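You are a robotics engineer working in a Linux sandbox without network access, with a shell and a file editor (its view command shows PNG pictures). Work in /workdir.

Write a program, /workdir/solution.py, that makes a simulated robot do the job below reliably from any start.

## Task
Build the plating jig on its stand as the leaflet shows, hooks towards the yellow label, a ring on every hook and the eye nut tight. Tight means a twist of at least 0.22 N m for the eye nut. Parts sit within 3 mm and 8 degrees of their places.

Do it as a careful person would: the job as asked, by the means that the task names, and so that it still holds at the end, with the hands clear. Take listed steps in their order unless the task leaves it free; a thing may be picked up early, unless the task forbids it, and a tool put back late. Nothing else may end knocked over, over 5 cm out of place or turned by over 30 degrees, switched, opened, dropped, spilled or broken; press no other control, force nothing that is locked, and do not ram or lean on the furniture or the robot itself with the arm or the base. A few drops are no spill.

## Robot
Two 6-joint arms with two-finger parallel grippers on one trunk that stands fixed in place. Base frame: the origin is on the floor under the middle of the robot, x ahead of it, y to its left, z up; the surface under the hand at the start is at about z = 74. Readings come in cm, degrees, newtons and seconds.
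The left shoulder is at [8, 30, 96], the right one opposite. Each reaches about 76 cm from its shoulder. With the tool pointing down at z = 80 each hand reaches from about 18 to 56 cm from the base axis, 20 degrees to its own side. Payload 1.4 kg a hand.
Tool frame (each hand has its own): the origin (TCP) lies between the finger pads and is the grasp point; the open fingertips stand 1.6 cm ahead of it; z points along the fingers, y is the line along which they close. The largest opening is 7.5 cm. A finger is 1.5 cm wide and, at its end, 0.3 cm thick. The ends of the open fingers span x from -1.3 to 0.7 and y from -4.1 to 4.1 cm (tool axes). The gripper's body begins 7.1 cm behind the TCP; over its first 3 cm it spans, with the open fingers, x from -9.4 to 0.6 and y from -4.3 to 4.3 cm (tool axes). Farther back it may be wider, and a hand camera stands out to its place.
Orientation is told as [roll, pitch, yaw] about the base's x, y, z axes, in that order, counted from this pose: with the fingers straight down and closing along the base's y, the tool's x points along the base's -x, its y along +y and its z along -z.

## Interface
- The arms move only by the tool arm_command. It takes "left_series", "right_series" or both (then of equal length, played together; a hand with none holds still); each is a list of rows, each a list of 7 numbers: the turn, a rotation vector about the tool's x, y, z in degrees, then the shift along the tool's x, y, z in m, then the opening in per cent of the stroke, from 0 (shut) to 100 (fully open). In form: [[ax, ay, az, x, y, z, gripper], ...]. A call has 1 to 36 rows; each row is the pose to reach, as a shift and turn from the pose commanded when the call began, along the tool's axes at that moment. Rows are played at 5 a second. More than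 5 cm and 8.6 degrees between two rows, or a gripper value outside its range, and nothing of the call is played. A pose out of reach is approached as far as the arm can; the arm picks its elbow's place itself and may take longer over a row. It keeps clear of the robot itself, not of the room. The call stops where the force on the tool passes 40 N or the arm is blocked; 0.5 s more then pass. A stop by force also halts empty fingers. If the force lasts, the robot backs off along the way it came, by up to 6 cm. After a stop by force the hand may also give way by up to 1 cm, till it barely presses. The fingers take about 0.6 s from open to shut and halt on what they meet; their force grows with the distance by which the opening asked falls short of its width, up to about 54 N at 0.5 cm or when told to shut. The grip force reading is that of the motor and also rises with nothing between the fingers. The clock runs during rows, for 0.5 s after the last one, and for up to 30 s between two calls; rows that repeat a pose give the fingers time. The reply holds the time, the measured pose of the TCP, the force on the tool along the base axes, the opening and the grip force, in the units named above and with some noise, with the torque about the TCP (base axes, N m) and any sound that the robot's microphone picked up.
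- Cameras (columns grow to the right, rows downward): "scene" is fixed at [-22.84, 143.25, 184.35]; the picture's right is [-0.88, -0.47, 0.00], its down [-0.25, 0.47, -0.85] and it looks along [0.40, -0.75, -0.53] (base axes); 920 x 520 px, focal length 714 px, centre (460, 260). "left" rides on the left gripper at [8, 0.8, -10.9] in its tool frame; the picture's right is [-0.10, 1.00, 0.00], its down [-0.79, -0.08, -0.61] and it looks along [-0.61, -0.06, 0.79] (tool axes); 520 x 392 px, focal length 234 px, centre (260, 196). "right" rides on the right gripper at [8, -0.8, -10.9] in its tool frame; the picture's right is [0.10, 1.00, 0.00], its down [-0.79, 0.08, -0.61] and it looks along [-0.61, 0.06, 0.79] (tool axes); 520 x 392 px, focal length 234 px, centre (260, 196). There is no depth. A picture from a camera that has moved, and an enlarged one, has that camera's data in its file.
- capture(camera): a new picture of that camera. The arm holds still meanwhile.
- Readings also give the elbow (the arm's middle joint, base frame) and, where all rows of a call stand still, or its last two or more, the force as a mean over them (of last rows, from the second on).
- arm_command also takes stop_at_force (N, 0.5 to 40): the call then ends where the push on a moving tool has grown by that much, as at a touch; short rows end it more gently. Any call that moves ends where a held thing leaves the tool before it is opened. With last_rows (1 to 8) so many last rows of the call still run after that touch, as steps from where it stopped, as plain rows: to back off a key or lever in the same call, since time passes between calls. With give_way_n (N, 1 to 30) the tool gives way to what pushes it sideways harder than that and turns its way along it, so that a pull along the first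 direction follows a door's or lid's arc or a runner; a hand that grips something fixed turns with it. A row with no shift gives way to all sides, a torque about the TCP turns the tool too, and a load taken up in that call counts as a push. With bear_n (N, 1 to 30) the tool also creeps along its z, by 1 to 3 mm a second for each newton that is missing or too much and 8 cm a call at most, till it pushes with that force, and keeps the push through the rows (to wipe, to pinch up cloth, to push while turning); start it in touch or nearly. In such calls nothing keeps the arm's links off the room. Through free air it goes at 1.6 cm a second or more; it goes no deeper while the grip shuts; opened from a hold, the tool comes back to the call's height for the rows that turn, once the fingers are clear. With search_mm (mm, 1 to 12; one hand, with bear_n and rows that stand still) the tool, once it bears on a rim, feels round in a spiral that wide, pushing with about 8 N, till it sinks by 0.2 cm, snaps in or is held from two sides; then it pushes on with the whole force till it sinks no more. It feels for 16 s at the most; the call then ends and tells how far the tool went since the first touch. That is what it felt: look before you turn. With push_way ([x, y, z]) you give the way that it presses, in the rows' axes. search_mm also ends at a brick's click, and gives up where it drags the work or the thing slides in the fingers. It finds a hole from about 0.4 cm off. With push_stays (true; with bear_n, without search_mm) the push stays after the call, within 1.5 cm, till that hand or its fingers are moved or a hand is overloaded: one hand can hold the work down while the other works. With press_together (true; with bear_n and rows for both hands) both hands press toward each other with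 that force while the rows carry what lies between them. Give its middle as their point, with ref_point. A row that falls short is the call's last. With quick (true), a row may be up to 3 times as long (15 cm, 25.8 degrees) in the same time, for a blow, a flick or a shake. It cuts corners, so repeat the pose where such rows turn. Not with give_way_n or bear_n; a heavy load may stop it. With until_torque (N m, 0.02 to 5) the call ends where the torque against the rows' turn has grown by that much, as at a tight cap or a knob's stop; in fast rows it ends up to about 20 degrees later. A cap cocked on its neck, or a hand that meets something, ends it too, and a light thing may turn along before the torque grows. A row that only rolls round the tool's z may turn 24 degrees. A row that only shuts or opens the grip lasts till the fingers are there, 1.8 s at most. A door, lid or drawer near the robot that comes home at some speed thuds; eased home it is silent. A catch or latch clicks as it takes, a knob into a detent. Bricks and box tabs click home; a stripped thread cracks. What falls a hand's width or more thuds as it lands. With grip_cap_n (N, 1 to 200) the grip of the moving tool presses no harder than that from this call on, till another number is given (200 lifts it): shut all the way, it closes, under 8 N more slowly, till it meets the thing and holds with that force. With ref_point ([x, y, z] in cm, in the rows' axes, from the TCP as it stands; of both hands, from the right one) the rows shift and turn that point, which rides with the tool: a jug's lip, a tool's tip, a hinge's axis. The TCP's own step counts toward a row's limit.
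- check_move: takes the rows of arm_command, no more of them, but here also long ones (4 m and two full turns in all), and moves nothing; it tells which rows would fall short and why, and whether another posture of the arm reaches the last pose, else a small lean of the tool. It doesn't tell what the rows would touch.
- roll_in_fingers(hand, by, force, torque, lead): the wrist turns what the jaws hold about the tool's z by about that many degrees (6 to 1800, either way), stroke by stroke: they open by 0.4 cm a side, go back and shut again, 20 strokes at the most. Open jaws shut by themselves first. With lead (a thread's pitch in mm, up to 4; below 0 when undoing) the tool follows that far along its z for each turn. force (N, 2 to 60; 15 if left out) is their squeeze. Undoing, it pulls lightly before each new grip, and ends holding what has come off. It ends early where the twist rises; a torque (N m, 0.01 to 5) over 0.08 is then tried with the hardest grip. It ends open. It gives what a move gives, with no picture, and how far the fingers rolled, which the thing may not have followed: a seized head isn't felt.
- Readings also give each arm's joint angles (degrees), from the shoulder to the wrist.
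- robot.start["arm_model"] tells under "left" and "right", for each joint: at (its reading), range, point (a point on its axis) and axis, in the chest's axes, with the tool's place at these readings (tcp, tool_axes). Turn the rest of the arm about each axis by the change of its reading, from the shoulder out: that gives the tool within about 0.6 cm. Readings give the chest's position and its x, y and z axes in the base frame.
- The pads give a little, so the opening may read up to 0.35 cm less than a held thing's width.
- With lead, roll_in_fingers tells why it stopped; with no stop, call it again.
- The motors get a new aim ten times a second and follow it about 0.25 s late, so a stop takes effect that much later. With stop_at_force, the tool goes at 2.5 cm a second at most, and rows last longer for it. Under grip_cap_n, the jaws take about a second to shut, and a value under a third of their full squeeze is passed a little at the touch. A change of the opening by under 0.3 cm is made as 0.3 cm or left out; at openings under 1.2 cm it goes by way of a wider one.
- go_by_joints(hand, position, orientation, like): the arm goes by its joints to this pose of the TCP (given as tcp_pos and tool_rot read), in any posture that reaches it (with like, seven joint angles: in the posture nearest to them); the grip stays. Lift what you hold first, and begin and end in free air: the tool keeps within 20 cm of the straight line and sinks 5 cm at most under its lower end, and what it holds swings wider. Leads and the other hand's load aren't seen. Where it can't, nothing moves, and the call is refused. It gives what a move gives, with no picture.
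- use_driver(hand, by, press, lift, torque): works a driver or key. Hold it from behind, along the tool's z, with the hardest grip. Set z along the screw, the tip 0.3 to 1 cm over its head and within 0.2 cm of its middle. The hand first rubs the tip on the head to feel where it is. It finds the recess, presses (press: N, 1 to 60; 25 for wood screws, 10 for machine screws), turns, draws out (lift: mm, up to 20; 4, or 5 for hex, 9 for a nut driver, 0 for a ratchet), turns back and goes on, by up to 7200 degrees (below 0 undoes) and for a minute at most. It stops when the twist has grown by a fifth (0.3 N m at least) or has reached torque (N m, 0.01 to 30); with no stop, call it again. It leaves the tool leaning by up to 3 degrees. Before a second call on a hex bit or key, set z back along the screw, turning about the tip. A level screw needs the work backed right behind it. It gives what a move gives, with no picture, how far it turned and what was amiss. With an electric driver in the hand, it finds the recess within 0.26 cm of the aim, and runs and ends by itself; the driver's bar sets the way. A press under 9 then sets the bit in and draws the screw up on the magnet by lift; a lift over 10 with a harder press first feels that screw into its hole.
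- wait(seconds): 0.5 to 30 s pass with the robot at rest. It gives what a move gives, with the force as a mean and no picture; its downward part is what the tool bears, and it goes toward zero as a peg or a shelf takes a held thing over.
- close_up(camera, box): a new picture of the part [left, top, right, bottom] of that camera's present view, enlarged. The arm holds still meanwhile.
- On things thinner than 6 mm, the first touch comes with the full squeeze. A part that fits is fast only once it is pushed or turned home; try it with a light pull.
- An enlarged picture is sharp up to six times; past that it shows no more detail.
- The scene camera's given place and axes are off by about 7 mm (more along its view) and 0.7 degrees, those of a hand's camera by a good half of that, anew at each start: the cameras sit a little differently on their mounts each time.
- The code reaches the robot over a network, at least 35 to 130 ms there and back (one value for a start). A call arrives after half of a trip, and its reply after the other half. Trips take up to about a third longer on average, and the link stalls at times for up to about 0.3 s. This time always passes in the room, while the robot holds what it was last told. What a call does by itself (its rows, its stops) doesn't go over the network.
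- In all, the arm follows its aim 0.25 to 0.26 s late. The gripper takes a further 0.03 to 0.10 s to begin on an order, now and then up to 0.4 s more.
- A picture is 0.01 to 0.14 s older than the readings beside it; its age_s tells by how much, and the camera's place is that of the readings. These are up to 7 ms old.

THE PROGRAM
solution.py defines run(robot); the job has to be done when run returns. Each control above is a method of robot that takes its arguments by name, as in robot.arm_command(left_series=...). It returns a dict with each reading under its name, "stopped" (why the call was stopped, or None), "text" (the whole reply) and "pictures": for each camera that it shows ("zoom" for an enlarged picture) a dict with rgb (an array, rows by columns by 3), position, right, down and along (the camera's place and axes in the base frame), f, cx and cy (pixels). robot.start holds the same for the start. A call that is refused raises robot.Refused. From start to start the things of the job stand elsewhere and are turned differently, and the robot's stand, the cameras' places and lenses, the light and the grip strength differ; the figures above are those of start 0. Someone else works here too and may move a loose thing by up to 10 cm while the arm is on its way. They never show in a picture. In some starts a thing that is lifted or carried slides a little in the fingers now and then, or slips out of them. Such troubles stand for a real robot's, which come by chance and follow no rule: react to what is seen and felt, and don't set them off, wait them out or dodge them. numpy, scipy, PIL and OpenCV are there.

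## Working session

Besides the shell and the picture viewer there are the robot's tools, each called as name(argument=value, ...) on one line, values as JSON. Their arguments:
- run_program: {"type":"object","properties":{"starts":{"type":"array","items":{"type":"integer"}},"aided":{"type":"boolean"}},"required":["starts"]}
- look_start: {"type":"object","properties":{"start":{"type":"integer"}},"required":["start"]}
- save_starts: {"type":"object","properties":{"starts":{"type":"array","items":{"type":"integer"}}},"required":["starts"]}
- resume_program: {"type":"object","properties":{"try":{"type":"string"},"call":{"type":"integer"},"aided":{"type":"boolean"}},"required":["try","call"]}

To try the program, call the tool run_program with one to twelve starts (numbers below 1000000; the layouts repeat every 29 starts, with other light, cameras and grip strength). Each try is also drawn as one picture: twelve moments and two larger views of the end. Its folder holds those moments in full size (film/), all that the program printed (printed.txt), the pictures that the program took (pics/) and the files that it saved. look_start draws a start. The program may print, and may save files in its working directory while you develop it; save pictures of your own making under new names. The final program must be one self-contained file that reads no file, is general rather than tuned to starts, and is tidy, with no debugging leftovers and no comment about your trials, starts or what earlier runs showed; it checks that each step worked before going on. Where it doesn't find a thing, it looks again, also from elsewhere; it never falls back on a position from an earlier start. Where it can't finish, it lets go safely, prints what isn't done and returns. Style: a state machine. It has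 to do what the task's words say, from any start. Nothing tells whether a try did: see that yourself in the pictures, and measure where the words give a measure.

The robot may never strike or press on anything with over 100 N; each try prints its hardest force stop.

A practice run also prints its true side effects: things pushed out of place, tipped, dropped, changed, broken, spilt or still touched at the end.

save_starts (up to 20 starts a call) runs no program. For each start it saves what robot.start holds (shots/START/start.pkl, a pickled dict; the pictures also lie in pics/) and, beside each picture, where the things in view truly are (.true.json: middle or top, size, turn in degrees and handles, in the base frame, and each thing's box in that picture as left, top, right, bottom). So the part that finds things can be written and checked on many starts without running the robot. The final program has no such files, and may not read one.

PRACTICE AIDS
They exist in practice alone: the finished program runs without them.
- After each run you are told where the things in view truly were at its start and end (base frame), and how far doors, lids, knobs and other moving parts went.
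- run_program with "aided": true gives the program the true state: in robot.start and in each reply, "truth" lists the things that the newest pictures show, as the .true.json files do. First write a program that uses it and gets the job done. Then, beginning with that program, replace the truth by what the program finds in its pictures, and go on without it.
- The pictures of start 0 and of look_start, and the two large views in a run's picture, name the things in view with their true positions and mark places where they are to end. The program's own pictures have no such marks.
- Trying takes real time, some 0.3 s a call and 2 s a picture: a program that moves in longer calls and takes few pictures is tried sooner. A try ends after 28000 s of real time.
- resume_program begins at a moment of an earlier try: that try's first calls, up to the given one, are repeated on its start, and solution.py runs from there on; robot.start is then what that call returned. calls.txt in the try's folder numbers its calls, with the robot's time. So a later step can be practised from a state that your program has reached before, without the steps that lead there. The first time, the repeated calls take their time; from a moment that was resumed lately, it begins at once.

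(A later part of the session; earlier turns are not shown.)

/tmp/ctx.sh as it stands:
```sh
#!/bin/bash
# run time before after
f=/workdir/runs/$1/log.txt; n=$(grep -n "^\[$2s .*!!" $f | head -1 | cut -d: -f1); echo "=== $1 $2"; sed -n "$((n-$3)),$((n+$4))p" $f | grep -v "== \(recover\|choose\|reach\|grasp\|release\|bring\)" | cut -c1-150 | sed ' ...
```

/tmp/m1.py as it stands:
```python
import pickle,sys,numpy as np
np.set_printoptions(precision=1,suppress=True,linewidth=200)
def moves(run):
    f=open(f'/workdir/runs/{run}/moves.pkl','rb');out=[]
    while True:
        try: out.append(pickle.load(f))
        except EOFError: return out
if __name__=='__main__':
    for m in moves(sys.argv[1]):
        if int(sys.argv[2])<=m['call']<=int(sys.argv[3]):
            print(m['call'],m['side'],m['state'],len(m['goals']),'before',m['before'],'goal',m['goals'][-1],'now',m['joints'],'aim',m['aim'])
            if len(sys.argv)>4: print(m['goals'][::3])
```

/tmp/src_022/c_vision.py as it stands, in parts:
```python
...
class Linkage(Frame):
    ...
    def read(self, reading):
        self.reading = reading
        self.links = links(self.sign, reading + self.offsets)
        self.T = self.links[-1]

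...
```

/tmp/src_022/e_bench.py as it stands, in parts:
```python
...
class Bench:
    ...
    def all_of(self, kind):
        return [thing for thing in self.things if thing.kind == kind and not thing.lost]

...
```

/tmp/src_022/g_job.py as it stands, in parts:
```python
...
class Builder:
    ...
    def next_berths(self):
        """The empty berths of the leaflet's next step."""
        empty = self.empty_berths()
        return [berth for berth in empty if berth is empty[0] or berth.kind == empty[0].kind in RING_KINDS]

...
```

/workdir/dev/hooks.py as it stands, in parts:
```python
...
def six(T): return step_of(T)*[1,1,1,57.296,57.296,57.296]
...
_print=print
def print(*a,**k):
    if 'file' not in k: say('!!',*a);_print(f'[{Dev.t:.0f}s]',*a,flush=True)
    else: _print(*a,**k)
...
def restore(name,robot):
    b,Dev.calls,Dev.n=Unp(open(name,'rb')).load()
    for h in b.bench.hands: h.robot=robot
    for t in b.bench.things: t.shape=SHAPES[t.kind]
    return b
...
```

```bash
cd /workdir; cat > /tmp/ck.py <<'E'
import sys,glob,os
src=''.join(open(f).read() for f in sorted(glob.glob('/tmp/src_022/*.py')))+open('/workdir/dev/hooks.py').read()
os.chdir('/tmp');exec(compile(src,'s','exec'))
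for run in sys.argv[1:]:
    _print(run)
    for ck in sorted(glob.glob(f'/workdir/runs/{run}/ck*.pkl')):
        b=restore(ck,None);st=b.bench.all_of('stand')[0]
        bars=[x.thing for x in b.berths if x.kind=='bar' and x.thing is not None]
        nb=b.next_berths()
        _print('  ',ck[-8:-4],nb[0].kind if nb else '-',[round(float(six(t.T)[5]),1) for t in bars],end=';')
    _print()
E
python /tmp/ck.py 022_start131 022_start133 022_start135 022_start137 022_start139 | sed 's/ ring//g; s/  */ /g'
```

```text
022_start131
 0031 tube []; 0056 bar []; 0070 bar []; 0098 large [-1.9]; 0121 large [-1.0]; 0147 large [-1.1]; 0174 large [-0.9]; 0232 tube [-0.6]; 0257 bar [-0.5]; 0271 bar [-0.5]; 0297 triangle [-0.5, 0.1]; 0321 triangle [-0.5, 0.3]; 0347 triangle [-0.5, -0.9]; 0371 triangle [-0.5, -1.4]; 0393 tube [-0.5, -1.6]; 0415 bar [-0.5, -1.6]; 0429 bar [-0.5, -1.6]; 0450 small [-0.5, -1.6, 0.2]; 0478 small [-0.5, -1.6, 0.3]; 0503 small [-0.5, -1.6, -0.0]; 0527 small [-0.5, -1.6, -0.3]; 0553 washer [-0.5, -1.6, -5.4]; 0567 washer [-0.5, -1.6, -5.4]; 0585 nut [-0.5, -1.6, -5.3]; 0612 nut [-0.5, -1.6, -5.3]; 0704 - [-0.5, -1.6, -5.3]; 0721 - [-1.2, -2.8, -6.0];
022_start133
 0029 tube []; 0057 bar []; 0071 bar []; 0094 large [-1.4]; 0118 large [-1.4]; 0143 large [-0.7]; 0167 large [-1.1]; 0191 tube [-0.8]; 0216 bar [-0.7]; 0230 bar [-0.7]; 0258 triangle [-0.7, 0.3]; 0295 triangle [-0.7, -0.6]; 0319 triangle [-0.7, -1.4]; 0342 triangle [-0.7, -1.1]; 0370 tube [-0.7, -1.1]; 0393 bar [-0.7, -1.1]; 0407 bar [-0.7, -1.1]; 0426 small [-0.7, -1.1, 0.8]; 0450 small [-0.7, -1.1, 0.6]; 0474 small [-0.7, -1.1, 0.6]; 0502 small [-0.7, -1.1, 0.8]; 0526 washer [-0.7, -1.1, 0.4]; 0546 nut [-0.7, -1.1, 0.4]; 0584 nut [-0.7, -1.1, 0.4]; 0672 - [-0.7, -1.1, 0.4]; 0693 - [-1.1, -2.2, -5.6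];
022_start135
 0027 tube []; 0055 bar []; 0080 large [-0.3]; 0104 large [-2.4]; 0131 large [-0.8]; 0155 large [-0.6]; 0178 tube [-0.5]; 0204 bar [-0.5]; 0230 triangle [-0.4, -0.7]; 0254 triangle [-0.5, -0.9]; 0302 triangle [-0.5, -1.9]; 0325 triangle [-0.4, -0.6]; 0352 tube [-0.4, -0.8]; 0376 bar [-0.4, -0.8]; 0390 bar [-0.4, -0.8]; 0409 small [-0.4, -0.8, -0.1]; 0432 small [-0.4, -0.8, -0.2]; 0434 small [-0.4, -0.8, -0.2]; 0459 small [-0.4, -0.8, -0.2]; 0482 small [-0.4, -0.8, -0.4]; 0504 washer [-0.4, -0.8, -4.1]; 0525 nut [-0.4, -0.8, -4.1]; 0547 nut [-0.4, -0.8, -4.1]; 0654 - [-0.4, -0.8, -4.1]; 0674 - [0.1, -2.3, -4.5];
022_start137
 0029 tube []; 0058 bar []; 0072 bar []; 0099 large [-0.8]; 0101 large [-0.8]; 0124 large [-0.3]; 0149 large [-0.1]; 0173 large [-0.1]; 0196 tube [-0.2]; 0221 bar [-0.2]; 0246 triangle [-0.2, -0.2]; 0269 triangle [-0.2, 0.1]; 0293 triangle [-0.2, -0.7]; 0333 triangle [-0.2, -0.0]; 0343 triangle [-0.2, -0.0]; 0367 tube [-0.2, -0.5]; 0389 bar [-0.2, -0.5]; 0410 small [-0.2, -0.5, 0.1]; 0433 small [-0.2, -0.5, -0.0]; 0435 small [-0.2, -0.5, -0.0]; 0462 small [-0.2, -0.5, -2.2]; 0483 small [-0.2, -0.5, -3.2]; 0544 washer [-0.2, -0.5, -3.5]; 0564 nut [-0.2, -0.5, -3.5]; 0591 nut [-0.2, -0.5, -3.5]; 0742 - [-0.2, -0.5, -3.5]; 0761 - [0.1, -0.7, -7.9];
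022_start139
 0033 tube []; 0060 bar []; 0070 bar []; 0107 large [-1.9]; 0130 large [0.5]; 0155 large [0.3]; 0178 large [0.4]; 0202 tube [0.3]; 0227 bar [0.4]; 0249 triangle [0.4, 0.1]; 0273 triangle [0.3, 0.1]; 0302 triangle [0.3, 0.6]; 0327 triangle [0.3, -2.4]; 0351 tube [0.3, -4.1]; 0374 bar [0.3, -4.0]; 0388 bar [0.3, -4.0]; 0407 small [0.3, -4.0, -1.0]; 0431 small [0.3, -4.0, -0.4]; 0435 small [0.3, -4.0, -0.4]; 0460 small [0.3, -4.0, -0.6]; 0483 small [0.3, -4.0, -0.4]; 0504 washer [0.3, -4.0, -0.1]; 0522 nut [0.3, -4.0, -0.1]; 0524 nut [0.3, -4.0, -0.1]; 0550 nut [0.3, -4.0, -0.1]; 0644 - [0.3, -4.0, -0.1]; 0665 - [-0.2, -5.0, -1.4];
```

View /workdir/start0/pics/000_scene.png

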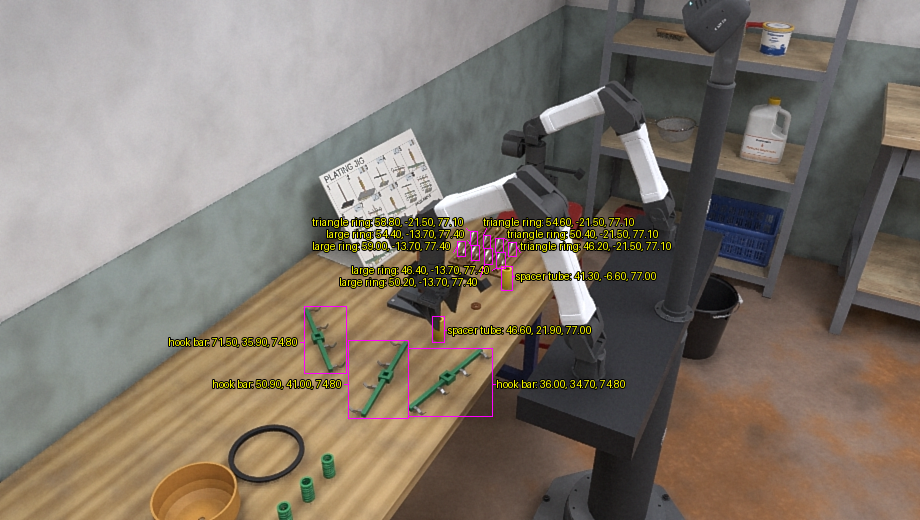

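```bash
cd /workdir; cat > /tmp/tw.py <<'E'
import sys;sys.path.insert(0,'/tmp')
from m1 import *
np.set_printoptions(precision=2)
for run in sys.argv[1:]:
    ms=moves(run)
    print(run,'idle',np.array([m['ft'][5] for m in ms if m['state']=='wind' and not m['free']]))
    print('    tighten',[(m['call'],m['ft'][5]) for m in ms if m['state']=='tighten'])
E
python /tmp/tw.py 022_start13{1,2,3,4,5,7,9}; /tmp/ctx.sh 022_start131 1098 8 14; /tmp/ctx.sh 022_start134 1134 14 3;  /tmp/ctx.sh 022_start134 1190 32 3
```

```text
022_start131 idle [ 0.11  0.08  0.09  0.06  0.07  0.1   0.07 -0.11 -0.08  0.12  0.08  0.1   0.11 -0.09]
    tighten [(656, 0.13), (657, 0.12), (658, 0.12), (660, 0.02), (666, 0.07), (667, 0.09), (668, 0.11), (670, 0.04), (697, 0.36), (698, 0.39), (699, 0.43), (700, 0.45), (702, 0.01), (704, 0.08)]
022_start132 idle [ 0.09  0.13  0.1   0.15  0.09  0.1   0.13  0.06  0.1  -0.1   0.13  0.12 -0.09  0.09 -0.16]
    tighten [(735, 0.09), (736, 0.06), (737, 0.08), (739, 0.05), (755, 0.09), (756, 0.07), (757, 0.09), (759, 0.07), (770, 0.15), (771, 0.25), (772, 0.29), (773, 0.31), (774, 0.38), (775, 0.38), (776, 0.41), (777, 0.49), (779, 0.17), (781, 0.07)]
022_start133 idle [ 0.08  0.07  0.08  0.08  0.08  0.08  0.1   0.1   0.12 -0.1   0.12  0.08  0.11 -0.15]
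    tighten [(637, 0.1), (638, 0.07), (639, 0.11), (641, 0.05), (663, 0.34), (664, 0.34), (665, 0.33), (666, 0.4), (667, 0.38), (668, 0.46), (670, 0.01), (672, 0.09)]
022_start134 idle [ 0.07 -0.08  0.11 -0.08  0.1   0.11  0.08  0.11  0.13  0.09  0.11  0.1   0.13 -0.01  0.06]
    tighten [(684, 0.12), (685, 0.12), (686, 0.1), (688, -0.01), (699, 0.09), (700, 0.1), (701, 0.09), (703, 0.0), (754, 0.22), (755, 0.27), (756, 0.27), (757, 0.24), (758, 0.34), (759, 0.34), (760, 0.35), (761, 0.4), (763, 0.1), (770, 0.44), (771, 0.51), (773, 0.03), (775, -0.08)]
022_start135 idle [-0.12  0.1   0.09  0.1   0.09  0.11  0.1   0.09  0.09  0.11  0.09  0.07 -0.19 -0.4  -0.45]
    tighten [(556, 0.07), (557, 0.11), (558, 0.11), (560, 0.01), (622, 0.18), (623, 0.22), (624, 0.2), (625, 0.23), (626, 0.22), (627, 0.27), (628, 0.25), (629, 0.28), (631, 0.06), (637, 0.24), (638, 0.35), (639, 0.36), (640, 0.2), (642, -0.04), (649, 0.22), (650, 0.48), (652, 0.01), (654, -0.05)]
022_start137 idle [ 0.07 -0.1  -0.14  0.08  0.11  0.1   0.1   0.07  0.09  0.08  0.11  0.13  0.08  0.12 -0.21 -0.05 -0.16 -0.01 -0.1  -0.33]
    tighten [(604, 0.09), (605, 0.1), (606, 0.1), (608, -0.01), (614, 0.15), (615, 0.07), (616, 0.11), (618, -0.02), (679, 0.32), (680, 0.31), (681, 0.3), (682, 0.25), (683, 0.27), (684, 0.08), (686, -0.07), (693, 0.11), (694, 0.09), (695, 0.15), (697, 0.01), (703, 0.25), (704, 0.28), (705, 0.3), (706, 0.1), (708, -0.05), (715, 0.14), (716, 0.14), (717, 0.13), (719, 0.05), (725, 0.31), (726, 0.37), (727, 0.3), (729, -0.06), (736, 0.33), (737, 0.4), (738, 0.19), (740, -0.09), (742, 0.07)]
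022_start139 idle [-0.06 -0.11  0.11  0.12  0.08  0.12  0.09  0.12  0.08  0.08  0.13  0.11  0.07  0.04]
    tighten [(557, 0.07), (558, 0.06), (559, 0.11), (561, 0.0), (567, 0.1), (568, 0.09), (569, 0.11), (571, 0.04), (633, 0.25), (634, 0.28), (635, 0.32), (636, 0.39), (637, 0.35), (638, 0.37), (639, 0.43), (640, 0.45), (642, 0.26), (644, 0.04)]
=== 022_start131 1098
[1094s c555] mv l 26 at [27.13 -5.4 79.44] miss [ 0.5 -0.11 0.43] 1.5 F [0.9, -0.3, 1.3] w 4.84 0.1
[1096s c557] >> left hand out of reach, approached as far as the arm can: row 1 (row 1: the arm would meet the robot's body; short by 1.5 cm and 2.0
[1096s c557] mv l 2 at [27.17 -5.47 79.5 ] miss [ 0.54 -0.18 0.5 ] 1.4 F [-0.5, 1.0, 0.0] w 4.84 0.0
[1096s c558] p227 l f1159 washer ok q1.00 n106 s1 [ 0.05 -0.07 0.04 -0.14 -0.13 4.29]
[1098s c560] >> left hand out of reach, approached as far as the arm can: row 3 (row 3: the arm would meet the robot's body; short by 1.2 cm and 1.0
[1098s c560] mv l 5 at [27.18 -5.75 78.47] miss [-0.43 0.8 1.58] 2.0 F [-1.9, 4.0, 1.6] w 4.84 0.0
[1098s c561] p228 l f1159 washer ok q1.00 n108 s1 [ 0.08 0.07 -0.05 0.03 -0.13 1.63]
[1098s c561] !! anchoring the left arm: a move was refused: it found no way there; nothing moved
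[1100s c562] mv l 8 at [28.41 -7.96 75.75] miss [ 0.1 -0.8 0.09] 1.1 F [-0.9, 4.2, 2.0] w 4.84 0.0
[1101s c563] >> left hand out of reach, approached as far as the arm can: row 1 (row 1: the arm would meet the robot's body; short by 1.2 cm and 1.0
[1101s c563] mv l 9 at [28.42 -8.02 75.83] miss [ 0.12 -0.85 0.18] 1.4 F [1.6, -0.5, -0.9] w 4.84 0.0
[1102s c564] >> left hand out of reach, approached as far as the arm can: row 1 (row 1: the arm would meet the robot's body; short by 2.5 cm and 1.0
[1102s c564] mv l 9 at [28.43 -8.02 75.85] miss [ 0.14 -0.84 0.2 ] 1.5 F [1.7, -0.9, -1.2] w 4.84 0.0
[1102s c564] !! grasp: the fingers did not get round the washer
[1103s c565] grip (4.8, 3) 4.84 0.1
[1106s c567] mv l 9 at [27.16 -5.05 79.4 ] miss [-0. 0.39 -0.04] 0.4 F [1.6, -3.5, -1.7] w 4.84 0.2
[1106s c567] plan left washer [28.6 -7.47 74.25] z [ 0.32 -0.48 -0.82] cost 0.35 w 2.8 to [48.43 23.36 98.73]
[1108s c568] mv l 4 at [27.13 -4.92 78.92] miss [ 0.06 0.29 -0.01] 0.3 F [-0.7, -0.5, 2.2] w 4.84 0.0
[1108s c569] p229 l f1168 washer ok q0.99 n103 s0 [-0.02 -0.03 -0.03 -0.09 -0.07 1.08]
=== 022_start134 1134
[1110s c598] p249 r f745 small ring ok q0.86 n103 s1 [-0.11 -0.02 -0.01 -0.11 0.13 0.21]
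[1110s c598] plan left washer [ 33.54 -12.68 74.25] z [-0.41 -0.65 -0.64] cost 0.50 w 2.8 to [55.12 8.16 98.67]
[1119s c599] mv r 27 at [ 18.97 -38.45 104.65] miss [-0.16 -0.04 -0.11] 0.3 F [0.4, 1.2, 0.0] w 1.71 0.1
[1124s c600] mv l 18 at [35.72 -9.49 77.91] miss [ 0.06 -0.05 -0.11] 0.2 F [-3.1, 2.6, 0.8] w 4.86 0.0
[1124s c601] p250 l f1168 washer ok q1.00 n95 s0 [-0.02 0.01 -0.02 -0.06 -0.07 -1.42]
[1126s c602] mv l 4 at [ 34.71 -11.02 76.47] miss [ 0.09 -0.02 0.02] 0.1 F [-4.5, 3.9, 2.0] w 4.86 0.0
[1126s c603] p251 l f1168 washer ok q1.00 n104 s0 [ 0. -0. -0.02 -0.04 -0.04 -0.81]
[1128s c604] mv l 5 at [ 34.17 -12.04 75.56] miss [ 0.18 -0.07 0.08] 0.4 F [-4.0, 5.3, 1.8] w 4.86 0.0
[1130s c605] mv l 9 at [ 34.2 -12.17 75.69] miss [ 0.21 -0.21 0.21] 0.4 F [-2.2, 2.7, 1.5] w 4.86 0.0
[1133s c606] mv l 9 at [ 33.73 -11.74 75.58] miss [-0.27 0.22 0.1 ] 1.0 F [-1.6, 5.2, 4.6] w 4.83 0.1
[1134s c607] grip (0, 4) 0.0 38.4
[1134s c607] !! grasp: the washer is not between the fingers
[1136s c608] grip (4.8, 3) 4.71 0.1
[1139s c609] mv l 7 at [35.72 -9.58 77.72] miss [ 0.01 0.04 -0.22] 0.6 F [3.4, -2.3, -2.3] w 4.79 0.0
=== 022_start134 1190
[1140s c611] p252 l f1168 washer ok q0.77 n86 s15 [-0.36 -1.13 0.29 -0.22 -0.41 1.54]
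[1142s c612] mv l 6 at [ 34.51 -11.39 76.26] miss [-0.02 0.15 -0.37] 0.3 F [0.3, -0.5, 1.4] w 4.79 0.1
[1142s c613] p253 l f1168 washer ok q0.96 n91 s5 [-1.06 -1.52 -0.2 0. 0.1 0.6 ]
[1145s c614] mv l 9 at [ 33.21 -13.64 75.55] miss [0.15 0.11 0.04] 0.6 F [2.3, 2.2, 5.5] w 4.75 0.0
[1147s c615] grip (0, 4) 2.47 51.3
[1147s c615] == lift cpu 145
[1149s c616] mv l 6 at [ 33.19 -13.97 78.3 ] miss [-0.03 0.01 -0.18] 0.4 F [0.5, 0.3, -2.6] w 2.47 51.1
[1149s c617] p254 l f1159 washer ok q0.59 n90 s3 [-0.03 -0.07 -0.02 2.34 -1.34 0.18]
[1154s c618] mv l 22 at [ 54.46 8.59 103.34] miss [-0.01 0.1 -0.22] 0.4 F [4.1, -1.5, 1.1] w 2.47 50.9
[1154s c618] == thread cpu 146
[1154s c619] p255 l f664 stand ok q0.89 n44 s1 [ 0.18 0.04 0.06 0.02 -0.15 0.01]
[1154s c619] p255 l f664 washer ok q0.61 n51 s1 [ 0.09 -0.06 -0.03 0.51 1.55 -0.15]
[1157s c620] mv l 7 at [ 54.49 8.5 102.38] miss [ 0.07 -0.05 0.01] 0.3 F [4.7, -1.3, 0.7] w 2.47 51.0
[1160s c621] mv l 9 at [ 54.47 8.62 102.31] miss [ 0.07 0.08 -0.04] 0.3 F [3.5, -2.3, 1.2] w 2.47 50.5
[1162s c622] mv l 9 at [ 54.38 8.51 102.43] miss [-0.02 -0.03 0.08] 0.3 F [4.5, -2.5, 1.6] w 2.47 51.6
[1162s c623] p256 l f669 stand ok q0.98 n42 s2 [ 0.26 0.07 0.08 -0.02 -0.17 0.06]
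[1162s c623] p256 l f669 washer ok q0.64 n53 s1 [ 0.09 -0.05 -0.01 0.38 0.71 -0.03]
[1164s c624] mv l 3 at [ 54.4 8.55 102.26] miss [-0.05 -0.02 -0.1 ] 0.1 F [4.5, -2.2, 0.9] w 2.47 51.6
[1164s c625] p257 l f668 stand ok q0.95 n38 s1 [-0.03 -0.06 0. 0.04 -0.04 -0.07]
[1164s c625] p257 l f668 washer ok q0.67 n48 s3 [ 0.68 -0.31 -0.1 0.02 -0.23 0.03]
[1166s c626] mv l 4 at [ 54. 8.59 102.42] miss [-0.13 -0.1 0.01] 0.1 F [-0.8, -0.4, -3.5] w 2.47 51.1
[1169s c627] mv l 9 at [ 54.02 8.58 102.34] miss [-0.1 -0.1 -0.06] 0.2 F [4.5, -2.5, 1.6] w 2.47 50.5
[1171s c628] mv l 9 at [ 54.13 8.68 102.39] miss [ 0. 0. -0.] 0.2 F [4.5, -3.3, 0.8] w 2.47 51.2
[1171s c629] p258 l f686 stand ok q0.97 n39 s0 [-0.03 0. 0.06 0.06 -0.06 -0.06]
[1171s c629] p258 l f686 washer ok q0.66 n50 s1 [ 0.37 -0.21 -0.06 0.03 0.33 -0.88]
[1174s c630] mv l 10 at [ 54.32 8.71 101.79] miss [ 0.34 -0.01 0.95] 1.9 F [3.5, -0.8, 2.7] w 2.47 50.8
[1178s c631] mv l 15 at [ 54.47 8.64 101.68] miss [ 0.5 -0.09 0.86] 2.1 F [-4.8, 1.3, 0.8] w 2.47 51.1
[1182s c632] mv l 15 at [ 54.49 8.66 101.64] miss [ 0.51 -0.07 0.83] 2.0 F [-1.9, -0.3, 3.4] w 2.47 51.0
[1186s c633] mv l 15 at [ 54.46 8.71 101.71] miss [ 0.48 -0.02 0.9 ] 2.3 F [3.8, -3.0, 3.9] w 2.47 51.7
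[1190s c634] mv l 15 at [ 54.47 8.71 101.57] miss [ 0.5 -0.02 0.75] 1.9 F [-0.3, 0.2, 7.4] w 2.47 50.6
[1190s c634] !! thread: the washer does not go down the post
[1192s c635] mv l 7 at [ 54.07 8.78 103.61] miss [ 0.06 0.05 -0.02] 0.3 F [-4.2, 1.1, -1.7] w 2.47 51.1
[1193s c636] grip (0,) 2.47 51.3
```

```bash
cd /workdir; /tmp/ctx.sh 022_start133 1068 36 3; /tmp/ctx.sh 022_start139 935 6 40
```

```text
=== 022_start133 1068
[1020s c541] p227 l f684 washer ok q1.00 n49 s0 [ 0.01 -0.04 -0.01 0.02 -0.04 -0.02]
[1024s c542] mv l 12 at [ 49.11 14.25 100.84] miss [-0.11 0.1 -0.01] 0.7 F [5.0, -0.2, 2.0] w 2.48 55.6
[1024s c542] == slide cpu 148
[1026s c543] mv l 4 at [ 49.15 14.06 100.27] miss [-0.05 -0.07 0.22] 0.4 F [5.4, -0.4, 2.0] w 2.48 55.2
[1027s c544] grip (4.1, 3) 4.06 0.1
[1029s c545] mv l 8 at [ 48.39 16.57 103.37] miss [ 0.02 -0.04 0.11] 0.2 F [0.3, -1.0, -1.4] w 4.06 0.0
[1029s c545] == check cpu 148
[1029s c546] p228 l f1004 stand ok q0.89 n28 s0 [-0.04 0.01 0.07 -0.02 0.01 -0.02]
[1029s c546] p228 l f1004 washer ok q1.00 n52 s1 [ 0.01 -0.02 0.13 -0.07 -0.98 0.3 ]
[1029s c546] plan left nut [25.36 9.69 73.99] z [ 0.25 -0.59 -0.77] cost 1.50 w 3.4 to [49.38 13.45 99.58]
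[1034s c547] mv l 17 at [24.33 12.27 80.73] miss [ 0.01 0.11 -0.12] 0.1 F [1.6, -0.6, -0.6] w 5.38 0.1
[1034s c548] p229 l f774 nut ok q0.78 n209 s5 [0.11 0.76 0.04 0.12 0.04 2.13]
[1036s c549] mv l 6 at [25.33 11. 78.83] miss [-0.06 -0.01 -0.01] 0.1 F [-1.7, 1.5, 0.4] w 5.38 0.1
[1036s c550] p230 l f690 nut ok q0.75 n210 s1 [-0.05 0.15 -0.07 0.1 0.06 0.63]
[1038s c551] mv l 7 at [25.75 10.2 77.65] miss [-0.06 0.03 -0.02] 0.3 F [-1.0, 2.6, 1.2] w 5.38 0.0
[1040s c552] grip (0, 4) 3.37 56.3
[1040s c552] == lift cpu 148
[1043s c553] mv l 9 at [25.75 10.22 80.5 ] miss [-0.07 0.03 -0.09] 0.5 F [0.9, 1.4, -3.9] w 3.37 55.9
[1043s c554] p231 l f643 nut ok q0.79 n201 s1 [ 0.01 0.04 -0.04 -0.67 -0.26 -0.02]
[1048s c555] mv l 19 at [ 49.57 13.45 105.51] miss [-0.04 0.07 -0.22] 0.5 F [-4.6, 2.4, -3.8] w 3.37 55.4
[1048s c555] == thread cpu 149
[1048s c556] p232 l f689 stand ok q0.80 n15 s0 [-0.02 0.04 0.09 -0. -0.02 0.02]
[1048s c556] p232 l f689 nut ok q0.63 n115 s1 [ 0.2 -0.08 -0.07 -0.76 -1.71 -0.38]
[1050s c557] mv l 5 at [ 49.61 13.39 104.65] miss [-0. 0. 0.09] 0.1 F [4.7, -1.9, 2.3] w 3.37 55.7
[1050s c558] p233 l f679 stand NO q0.00 n7 s0 [0. 0. 0. 0. 0. 0.]
[1050s c558] p233 l f679 nut ok q0.78 n126 s0 [ 0.27 -0.11 -0.05 -1.47 -3.32 -0.51]
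[1053s c559] mv l 9 at [ 49.8 13.35 103.83] miss [ 0.25 -0.04 0.7 ] 1.4 F [-4.4, 1.8, -2.0] w 3.37 55.9
[1056s c560] mv l 15 at [ 50.02 13.2 103.82] miss [ 0.47 -0.19 0.69] 1.4 F [-0.8, 0.3, 1.4] w 3.37 56.5
[1060s c561] mv l 15 at [ 49.96 13.22 103.88] miss [ 0.41 -0.17 0.76] 1.6 F [5.0, -2.3, 3.7] w 3.37 56.4
[1064s c562] mv l 15 at [ 49.92 13.24 103.86] miss [ 0.37 -0.15 0.73] 1.9 F [5.4, -2.6, 4.7] w 3.37 56.2
[1068s c563] mv l 15 at [ 50. 13.21 103.68] miss [ 0.45 -0.18 0.56] 1.6 F [-0.5, 0.0, 7.8] w 3.37 55.9
[1068s c563] !! thread: the nut does not go down the post
[1070s c564] mv l 8 at [ 49.56 13.39 105.77] miss [-0.02 0. -0.06] 0.3 F [-4.9, 1.2, -4.5] w 3.37 55.8
[1071s c565] grip (0,) 3.37 56.2
=== 022_start139 935
[931s c522] p219 l f1018 washer ok q0.86 n50 s1 [ 0.04 0.04 0.12 -0.26 -0.88 -0.16]
[931s c522] plan left nut [ 35.28 -11.44 74. ] z [ 0.64 0.01 -0.77] cost 0.00 w 0.7 to [53.81 8.57 99.58]
[935s c523] mv l 15 at [ 32.65 -11.61 80.86] miss [ 0.01 -0.15 0.01] 0.3 F [-0.6, 5.7, 0.8] w 2.66 0.0
[935s c524] p220 l f733 nut ok q0.88 n116 s8 [-0.54 2.24 -0.15 0.19 -0.13 -5.04]
[935s c524] !! reach: the nut is not as it was seen
[935s c524] plan left nut [35.18 -9.56 74. ] z [ 0.64 -0.04 -0.77] cost 0.00 w 0.7 to [54.15 8.6 99.58]
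[938s c525] >> left hand out of reach, approached as far as the arm can: row 9 (row 9: the arm would meet the robot's body; short by 0.6 cm and 1.0 
[938s c525] mv l 7 at [32.61 -9.44 80.77] miss [ 0.11 -0.22 0.1 ] 0.8 F [-0.6, -0.5, 0.6] w 2.66 0.0
[940s c527] mv l 1 at [32.4 -9.13 80.54] miss [-0.1 0.07 -0.12] 0.5 F [0.9, -4.2, -1.5] w 2.66 0.1
[940s c528] p221 l f745 nut ok q0.83 n139 s2 [ 0.12 0.11 0.03 -0.38 -0.03 -1.23]
[941s c529] mv l 5 at [34.11 -9.21 78.71] miss [-0.07 0.04 -0.14] 0.5 F [-2.4, 4.5, 0.6] w 2.66 0.0
[941s c530] p222 l f668 nut ok q0.77 n142 s5 [-0.09 0.05 -0.11 -0.3 0.06 -0.58]
[943s c531] mv l 5 at [34.97 -9.31 77.76] miss [-0.09 -0.01 0.09] 0.1 F [-2.6, 3.0, 1.6] w 2.66 0.0
[945s c532] grip (0, 4) 0.67 58.4
[945s c532] == lift cpu 121
[947s c533] mv l 6 at [35. -9.38 80.63] miss [-0.04 0.04 -0.12] 0.4 F [-0.4, -0.5, -3.7] w 0.67 58.0
[947s c534] p223 l f623 nut ok q0.89 n102 s2 [-0.12 0.03 -0.04 -0.09 -0.25 -0.66]
[952s c535] mv l 20 at [ 54.04 8.6 105.78] miss [-0. -0.05 -0.05] 0.2 F [-6.5, 1.0, -4.1] w 0.67 58.2
[952s c535] == thread cpu 122
[952s c536] p224 l f689 stand NO q0.91 n11 s0 [-0.02 -0.01 -0.02 0. 0.01 -0.02]
[952s c536] p224 l f689 nut ok q0.98 n90 s0 [-0.03 0.02 0.02 0.04 -0.3 -0.35]
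[952s c536] !! thread: the nut does not show over the stud
[953s c537] grip (0,) 0.67 57.9
[954s c538] mv l 2 at [ 54.14 8.57 105.95] miss [ 0.08 -0.06 0.08] 0.2 F [-4.3, 0.3, -3.0] w 0.67 57.4
[954s c538] == thread cpu 122
[954s c539] p225 l f683 stand NO q0.83 n12 s0 [ 0.06 0.01 0.02 -0.01 -0.03 0.01]
[954s c539] p225 l f683 nut ok q0.95 n86 s0 [-0.04 0.02 0.02 0.12 0.12 -0.17]
[954s c539] !! thread: the nut does not show over the stud
[956s c540] grip (0,) 0.67 57.8
[957s c541] mv l 2 at [ 54.05 8.71 105.86] miss [-0.02 0.09 -0.01] 0.3 F [5.6, -3.1, 2.0] w 0.67 57.6
[957s c541] == thread cpu 122
[957s c542] p226 l f689 stand ok q0.69 n16 s0 [ 0.02 0.08 0.25 -0.02 -0.07 0.02]
[957s c542] p226 l f689 nut ok q0.97 n92 s0 [-0.01 0. 0. -0.13 -0.51 -0.16]
[959s c543] mv l 7 at [ 54.03 8.81 104.69] miss [-0.09 0.16 -0.01] 0.3 F [2.7, -1.7, 0.2] w 0.67 57.8
[962s c544] mv l 9 at [ 54.17 8.75 104.6 ] miss [ 0.06 0.11 -0.08] 0.2 F [5.8, -3.2, 2.5] w 0.67 58.1
[964s c545] mv l 9 at [ 54.15 8.7 104.6 ] miss [ 0.04 0.07 -0.07] 0.2 F [5.8, -3.5, 1.8] w 0.67 58.0
```

```bash
cd /workdir; awk -F'[c\\]]' '$2>=668 && $2<=742' runs/022_start137/log.txt | cut -c1-140 | sed 's/  */ /g' | grep -v "stand\|== wind"; python /tmp/m1.py 022_start137 678 684 | cut -c1-200
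```

```text
[1330s c668] mv l 29 at [ 54.34 18.12 102.43] miss [0.07 0.01 0.04] 0.7 F [-4.9, -1.3, -0.4] w 3.39 49.2
[1332s c669] grip (5.4, 3) 5.37 0.0
[1336s c670] mv l 17 at [ 54.36 17.68 102.34] miss [ 0.09 -0.1 -0.09] 0.6 F [-5.1, 3.0, -2.0] w 5.37 0.1
[1336s c671] p257 l f416 nut ok q0.81 n96 s2 [ 0.22 0.1 0.09 -0.1 -0.09 0.21]
[1338s c672] grip (0, 3) 0.66 49.4
[1349s c673] mv l 29 at [ 54.35 18.12 102.46] miss [-0.01 0.16 -0.03] 0.6 F [-6.4, -1.7, -0.6] w 0.66 50.3
[1351s c674] grip (5.4, 3) 5.37 0.0
[1355s c675] mv l 17 at [ 54.33 17.79 102.43] miss [0.06 0.01 0.01] 0.2 F [-4.5, 3.8, -3.4] w 5.37 0.1
[1355s c676] p258 l f429 nut ok q0.86 n147 s2 [-0.2 -0.13 -0.04 0.04 -0.12 -0.41]
[1357s c677] grip (0, 3) 3.39 49.4
[1364s c678] STOPPED stopped in row 18 (left hand): the torque grew by the amount asked; the commanded pose is now the measured one
[1364s c678] mv l 29 at [ 54.27 17.74 102.46] miss [ 0.02 -0.35 0.13] 36.2 F [1.1, 0.2, 0.0] w 3.39 50.1
[1364s c678] == tighten cpu 141
[1365s c679] mv l 3 at [ 54.32 17.96 102.42] miss [ 0.05 0.21 -0.04] 2.3 F [-5.0, -1.3, 0.0] w 3.39 50.2
[1367s c680] mv l 3 at [ 54.33 17.98 102.43] miss [ 0.07 0.22 -0.02] 2.6 F [-5.0, -1.3, -0.3] w 3.39 50.2
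[1368s c681] mv l 3 at [ 54.34 17.98 102.42] miss [ 0.09 0.21 -0.03] 2.5 F [-4.4, -1.2, 0.6] w 3.39 50.2
[1370s c682] mv l 3 at [ 54.29 18.01 102.42] miss [ 0.04 0.23 -0.03] 2.9 F [-4.2, -0.8, -0.5] w 3.36 48.6
[1371s c683] mv l 3 at [ 54.32 18.02 102.41] miss [ 0.07 0.23 -0.04] 2.6 F [-5.2, -0.8, -0.7] w 3.33 48.2
[1372s c684] mv l 3 at [ 54.37 17.98 102.43] miss [ 0.13 0.19 -0.02] 1.9 F [-4.1, -0.5, -0.6] w 3.3 46.7
[1374s c686] mv l 1 at [ 54.36 17.97 102.46] miss [-0. -0.01 0.04] 0.1 F [-0.2, 0.1, 1.0] w 3.3 47.1
[1375s c687] grip (5.4, 3) 5.4 0.0
[1376s c688] mv l 1 at [ 54.36 18.02 102.42] miss [0.08 0.04 0.05] 0.2 F [0.3, 0.0, -0.9] w 5.4 0.1
[1376s c689] p259 l f432 nut ok q0.87 n146 s5 [-0.09 0.28 0.08 -0.36 -0.1 9.78]
[1378s c690] mv l 5 at [ 54.31 18.01 102.39] miss [ 0.05 -0.04 -0.03] 0.2 F [4.6, 0.6, 0.1] w 5.4 0.2
[1380s c691] grip (0, 3) 3.39 49.8
[1383s c692] STOPPED stopped in row 11 (left hand): the held thing left the tool; the commanded pose is now the measured one
[1383s c692] mv l 11 at [ 54.68 17.44 102.26] miss [ 0.33 -0.65 -0.15] 0.8 F [1.4, -0.1, 0.4] w 0.69 49.7
[1383s c692] == tighten cpu 141
[1384s c693] mv l 3 at [ 54.68 17.49 102.21] miss [ 0.03 0.05 -0.04] 0.5 F [-4.9, -2.2, -0.3] w 0.69 50.1
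[1386s c694] mv l 3 at [ 54.66 17.51 102.22] miss [ 0.03 0.08 -0.03] 0.7 F [-4.9, -2.0, -1.0] w 0.69 50.4
[1387s c695] mv l 3 at [ 54.64 17.49 102.22] miss [ 0.03 0.08 -0.04] 0.4 F [-5.5, -2.4, -0.1] w 0.69 50.2
[1389s c697] mv l 1 at [ 54.63 17.49 102.25] miss [-0.01 -0. 0.04] 0.0 F [2.4, 0.0, 2.5] w 0.69 49.9
[1390s c698] grip (5.4, 3) 5.37 0.0
[1394s c699] mv l 17 at [ 54.29 17.71 102.26] miss [ 0.05 -0.11 -0.13] 0.3 F [-3.9, 2.7, -1.4] w 5.37 0.0
[1394s c700] p260 l f416 nut ok q0.90 n139 s6 [ -0.08 -0.09 -0.02 2.18 -0.72 -91.19]
[1396s c701] grip (0, 3) 3.39 50.0
[1404s c702] STOPPED stopped in row 16 (left hand): the torque grew by the amount asked; the commanded pose is now the measured one
[1404s c702] mv l 26 at [ 54.2 17.78 102.4 ] miss [-0. -0.33 0.07] 33.1 F [1.8, 0.6, 0.8] w 3.39 49.5
[1404s c702] == tighten cpu 141
[1405s c703] mv l 3 at [ 54.25 17.98 102.35] miss [ 0.05 0.19 -0.04] 2.1 F [-4.0, -0.8, 1.1] w 3.36 49.0
[1406s c704] mv l 3 at [ 54.26 17.99 102.34] miss [ 0.07 0.2 -0.05] 2.1 F [-4.0, -0.1, 0.1] w 3.36 48.7
[1408s c705] mv l 3 at [ 54.3 18. 102.35] miss [ 0.12 0.19 -0.05] 2.1 F [-4.3, -0.9, 0.3] w 3.36 48.5
[1409s c706] mv l 3 at [ 54.35 17.98 102.37] miss [ 0.17 0.15 -0.02] 1.5 F [-3.1, -0.7, -0.7] w 3.33 46.4
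[1411s c708] mv l 1 at [ 54.34 17.96 102.41] miss [-0.01 -0.02 0.04] 0.1 F [0.6, 0.1, 0.2] w 3.33 46.3
[1412s c709] grip (5.4, 3) 5.43 0.1
[1414s c710] mv l 2 at [ 54.29 17.96 102.37] miss [ 0.02 -0.03 0.03] 0.1 F [-4.3, -0.6, -2.2] w 5.43 0.0
[1414s c711] p261 l f430 nut ok q0.93 n142 s3 [-0.05 0.15 0.05 -1.42 0.15 10.94]
[1416s c712] mv l 6 at [ 54.37 18.08 102.43] miss [0.12 0.07 0.05] 0.4 F [4.8, 0.1, 2.1] w 5.43 0.1
[1417s c713] grip (0, 3) 3.39 49.4
[1421s c714] STOPPED stopped in row 13 (left hand): the held thing left the tool; the commanded pose is now the measured one
[1421s c714] mv l 12 at [ 54.5 17.8 102.22] miss [ 0.17 -0.26 -0.15] 0.5 F [1.5, -0.5, -0.1] w 0.69 49.9
[1421s c714] == tighten cpu 141
[1423s c715] mv l 3 at [ 54.52 17.84 102.19] miss [ 0.02 0.04 -0.03] 0.4 F [-5.0, -2.2, -0.5] w 0.69 49.7
[1424s c716] mv l 3 at [ 54.52 17.82 102.18] miss [ 0.03 0.02 -0.04] 0.7 F [-5.2, -1.6, 0.3] w 0.69 50.2
[1425s c717] mv l 3 at [ 54.51 17.82 102.19] miss [ 0.02 0.03 -0.03] 0.4 F [-5.0, -2.1, -0.7] w 0.69 50.0
[1427s c719] mv l 1 at [ 54.52 17.82 102.25] miss [0.01 0. 0.06] 0.1 F [2.3, 0.7, 1.3] w 0.69 50.2
[1429s c720] grip (5.4, 3) 5.43 0.1
[1433s c721] mv l 17 at [ 54.3 17.82 102.3 ] miss [ 0.06 -0. -0.06] 0.2 F [-3.1, 3.0, -1.9] w 5.43 0.1
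[1433s c722] p262 l f412 nut ok q0.91 n140 s6 [-0.1 -0.1 0.02 -1.17 -0.17 88.15]
[1434s c723] grip (0, 3) 3.39 50.2
[1442s c724] STOPPED stopped in row 17 (left hand): the torque grew by the amount asked; the commanded pose is now the measured one
[1442s c724] mv l 26 at [ 54.26 17.82 102.37] miss [ 0.07 -0.31 0.03] 30.3 F [1.1, 0.9, 0.4] w 3.39 49.9
[1442s c724] == tighten cpu 141
[1444s c725] mv l 3 at [ 54.29 17.99 102.35] miss [ 0.03 0.16 -0.02] 1.8 F [-4.9, -1.6, 0.9] w 3.39 50.1
[1445s c726] mv l 3 at [ 54.32 17.98 102.34] miss [ 0.06 0.15 -0.03] 2.2 F [-4.9, -0.8, 0.2] w 3.39 49.4
[1446s c727] mv l 3 at [ 54.29 18.01 102.34] miss [ 0.04 0.17 -0.03] 2.1 F [-3.8, -0.9, -0.3] w 3.36 49.6
[1448s c729] mv l 1 at [ 54.27 18. 102.37] miss [-0.01 -0.02 0.03] 0.1 F [0.2, 0.0, 0.0] w 3.36 49.2
[1450s c730] grip (5.4, 3) 5.37 0.0
[1451s c731] mv l 2 at [ 54.38 18.13 102.25] miss [ 0.12 0.14 -0.07] 0.2 F [-5.3, -1.3, -2.3] w 5.37 0.0
[1451s c732] p263 l f431 nut ok q0.92 n146 s2 [-0.03 0.15 0.06 -0.99 0.13 6.41]
[1453s c733] mv l 5 at [ 54.37 18.06 102.32] miss [ 0.11 0.05 -0.06] 0.2 F [4.7, 0.4, 0.9] w 5.37 0.2
[1454s c734] grip (0, 3) 3.36 50.2
[1455s c735] STOPPED stopped in row 4 (left hand): the torque grew by the amount asked; the commanded pose is now the measured one
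[1455s c735] mv l 11 at [ 54.29 17.74 102.25] miss [-0.04 -0.31 -0.12] 25.6 F [1.6, 1.9, 3.9] w 3.39 50.0
[1455s c735] == tighten cpu 142
[1457s c736] mv l 3 at [ 54.34 17.95 102.24] miss [ 0.06 0.2 -0.01] 3.0 F [-3.6, -1.5, 0.4] w 3.36 49.9
[1458s c737] mv l 3 at [ 54.38 17.95 102.22] miss [ 0.11 0.18 -0.02] 3.5 F [-4.8, -1.3, -0.1] w 3.36 50.0
[1460s c738] mv l 3 at [ 54.44 17.88 102.22] miss [ 0.17 0.1 -0.03] 3.1 F [-3.3, -1.5, -0.3] w 3.33 49.9
[1461s c740] mv l 1 at [ 54.44 17.88 102.22] miss [-0. -0. 0.01] 0.0 F [0.5, 0.1, -0.7] w 3.33 50.6
[1463s c741] grip (5.4, 3) 5.43 0.0
[1465s c742] mv l 7 at [ 51.85 20.06 104.24] miss [ 0.08 -0.05 0.04] 0.4 F [3.5, -0.7, 1.9] w 5.43 0.0
[1465s c742] == choose cpu 142
[1465s c742] == inspect cpu 142
678 left wind 29 before [ 25.   21.1  84.1  30.9 135.4  38.3] goal [  1.   21.3  84.3  30.9  42.8 -36.6] now [ 10.5   9.1 103.4   7.3  79.7  -4.7] aim [ 10.3   9.1 103.5   7.3  79.6  -4.8]
679 left tighten 3 before [ 10.5   9.1 103.4   7.3  79.7  -4.7] goal [  9.6   9.4 102.9   7.9  76.3  -6.7] now [ 10.    9.2 103.4   7.3  78.6  -5.3] aim [  9.   10.6 101.6   8.8  75.3  -7.7]
680 left tighten 3 before [ 10.    9.2 103.4   7.3  78.6  -5.3] goal [  8.6   9.9 102.3   8.6  72.9  -8.8] now [  9.1   9.6 102.8   8.1  75.5  -7.2] aim [  8.   11.1 100.9   9.5  71.9  -9.8]
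681 left tighten 3 before [  9.1   9.6 102.8   8.1  75.5  -7.2] goal [  7.7  10.5 101.5   9.5  69.6 -11. ] now [  8.   10.1 102.1   8.6  71.7  -9.1] aim [  7.1  11.6 100.1  10.4  68.6 -11.9]
682 left tighten 3 before [  8.   10.1 102.1   8.6  71.7  -9.1] goal [  6.9  11.1 100.5  10.7  66.3 -13.2] now [  7.1  10.5 101.6   9.3  68.6 -10.9] aim [  6.2  12.3  99.1  11.6  65.3 -14.2]
683 left tighten 3 before [  7.1  10.5 101.6   9.3  68.6 -10.9] goal [  6.   11.9  99.3  12.   63.  -15.5] now [  6.2  11.5 100.   11.1  65.  -13.4] aim [  5.4  13.1  98.   12.9  62.  -16.5]
684 left tighten 3 before [  6.2  11.5 100.   11.1  65.  -13.4] goal [  5.2  12.8  97.9  13.6  59.9 -17.9] now [  5.3  12.6  98.4  12.8  61.5 -16.4] aim [  4.6  14.   96.6  14.5  58.8 -18.9]
```

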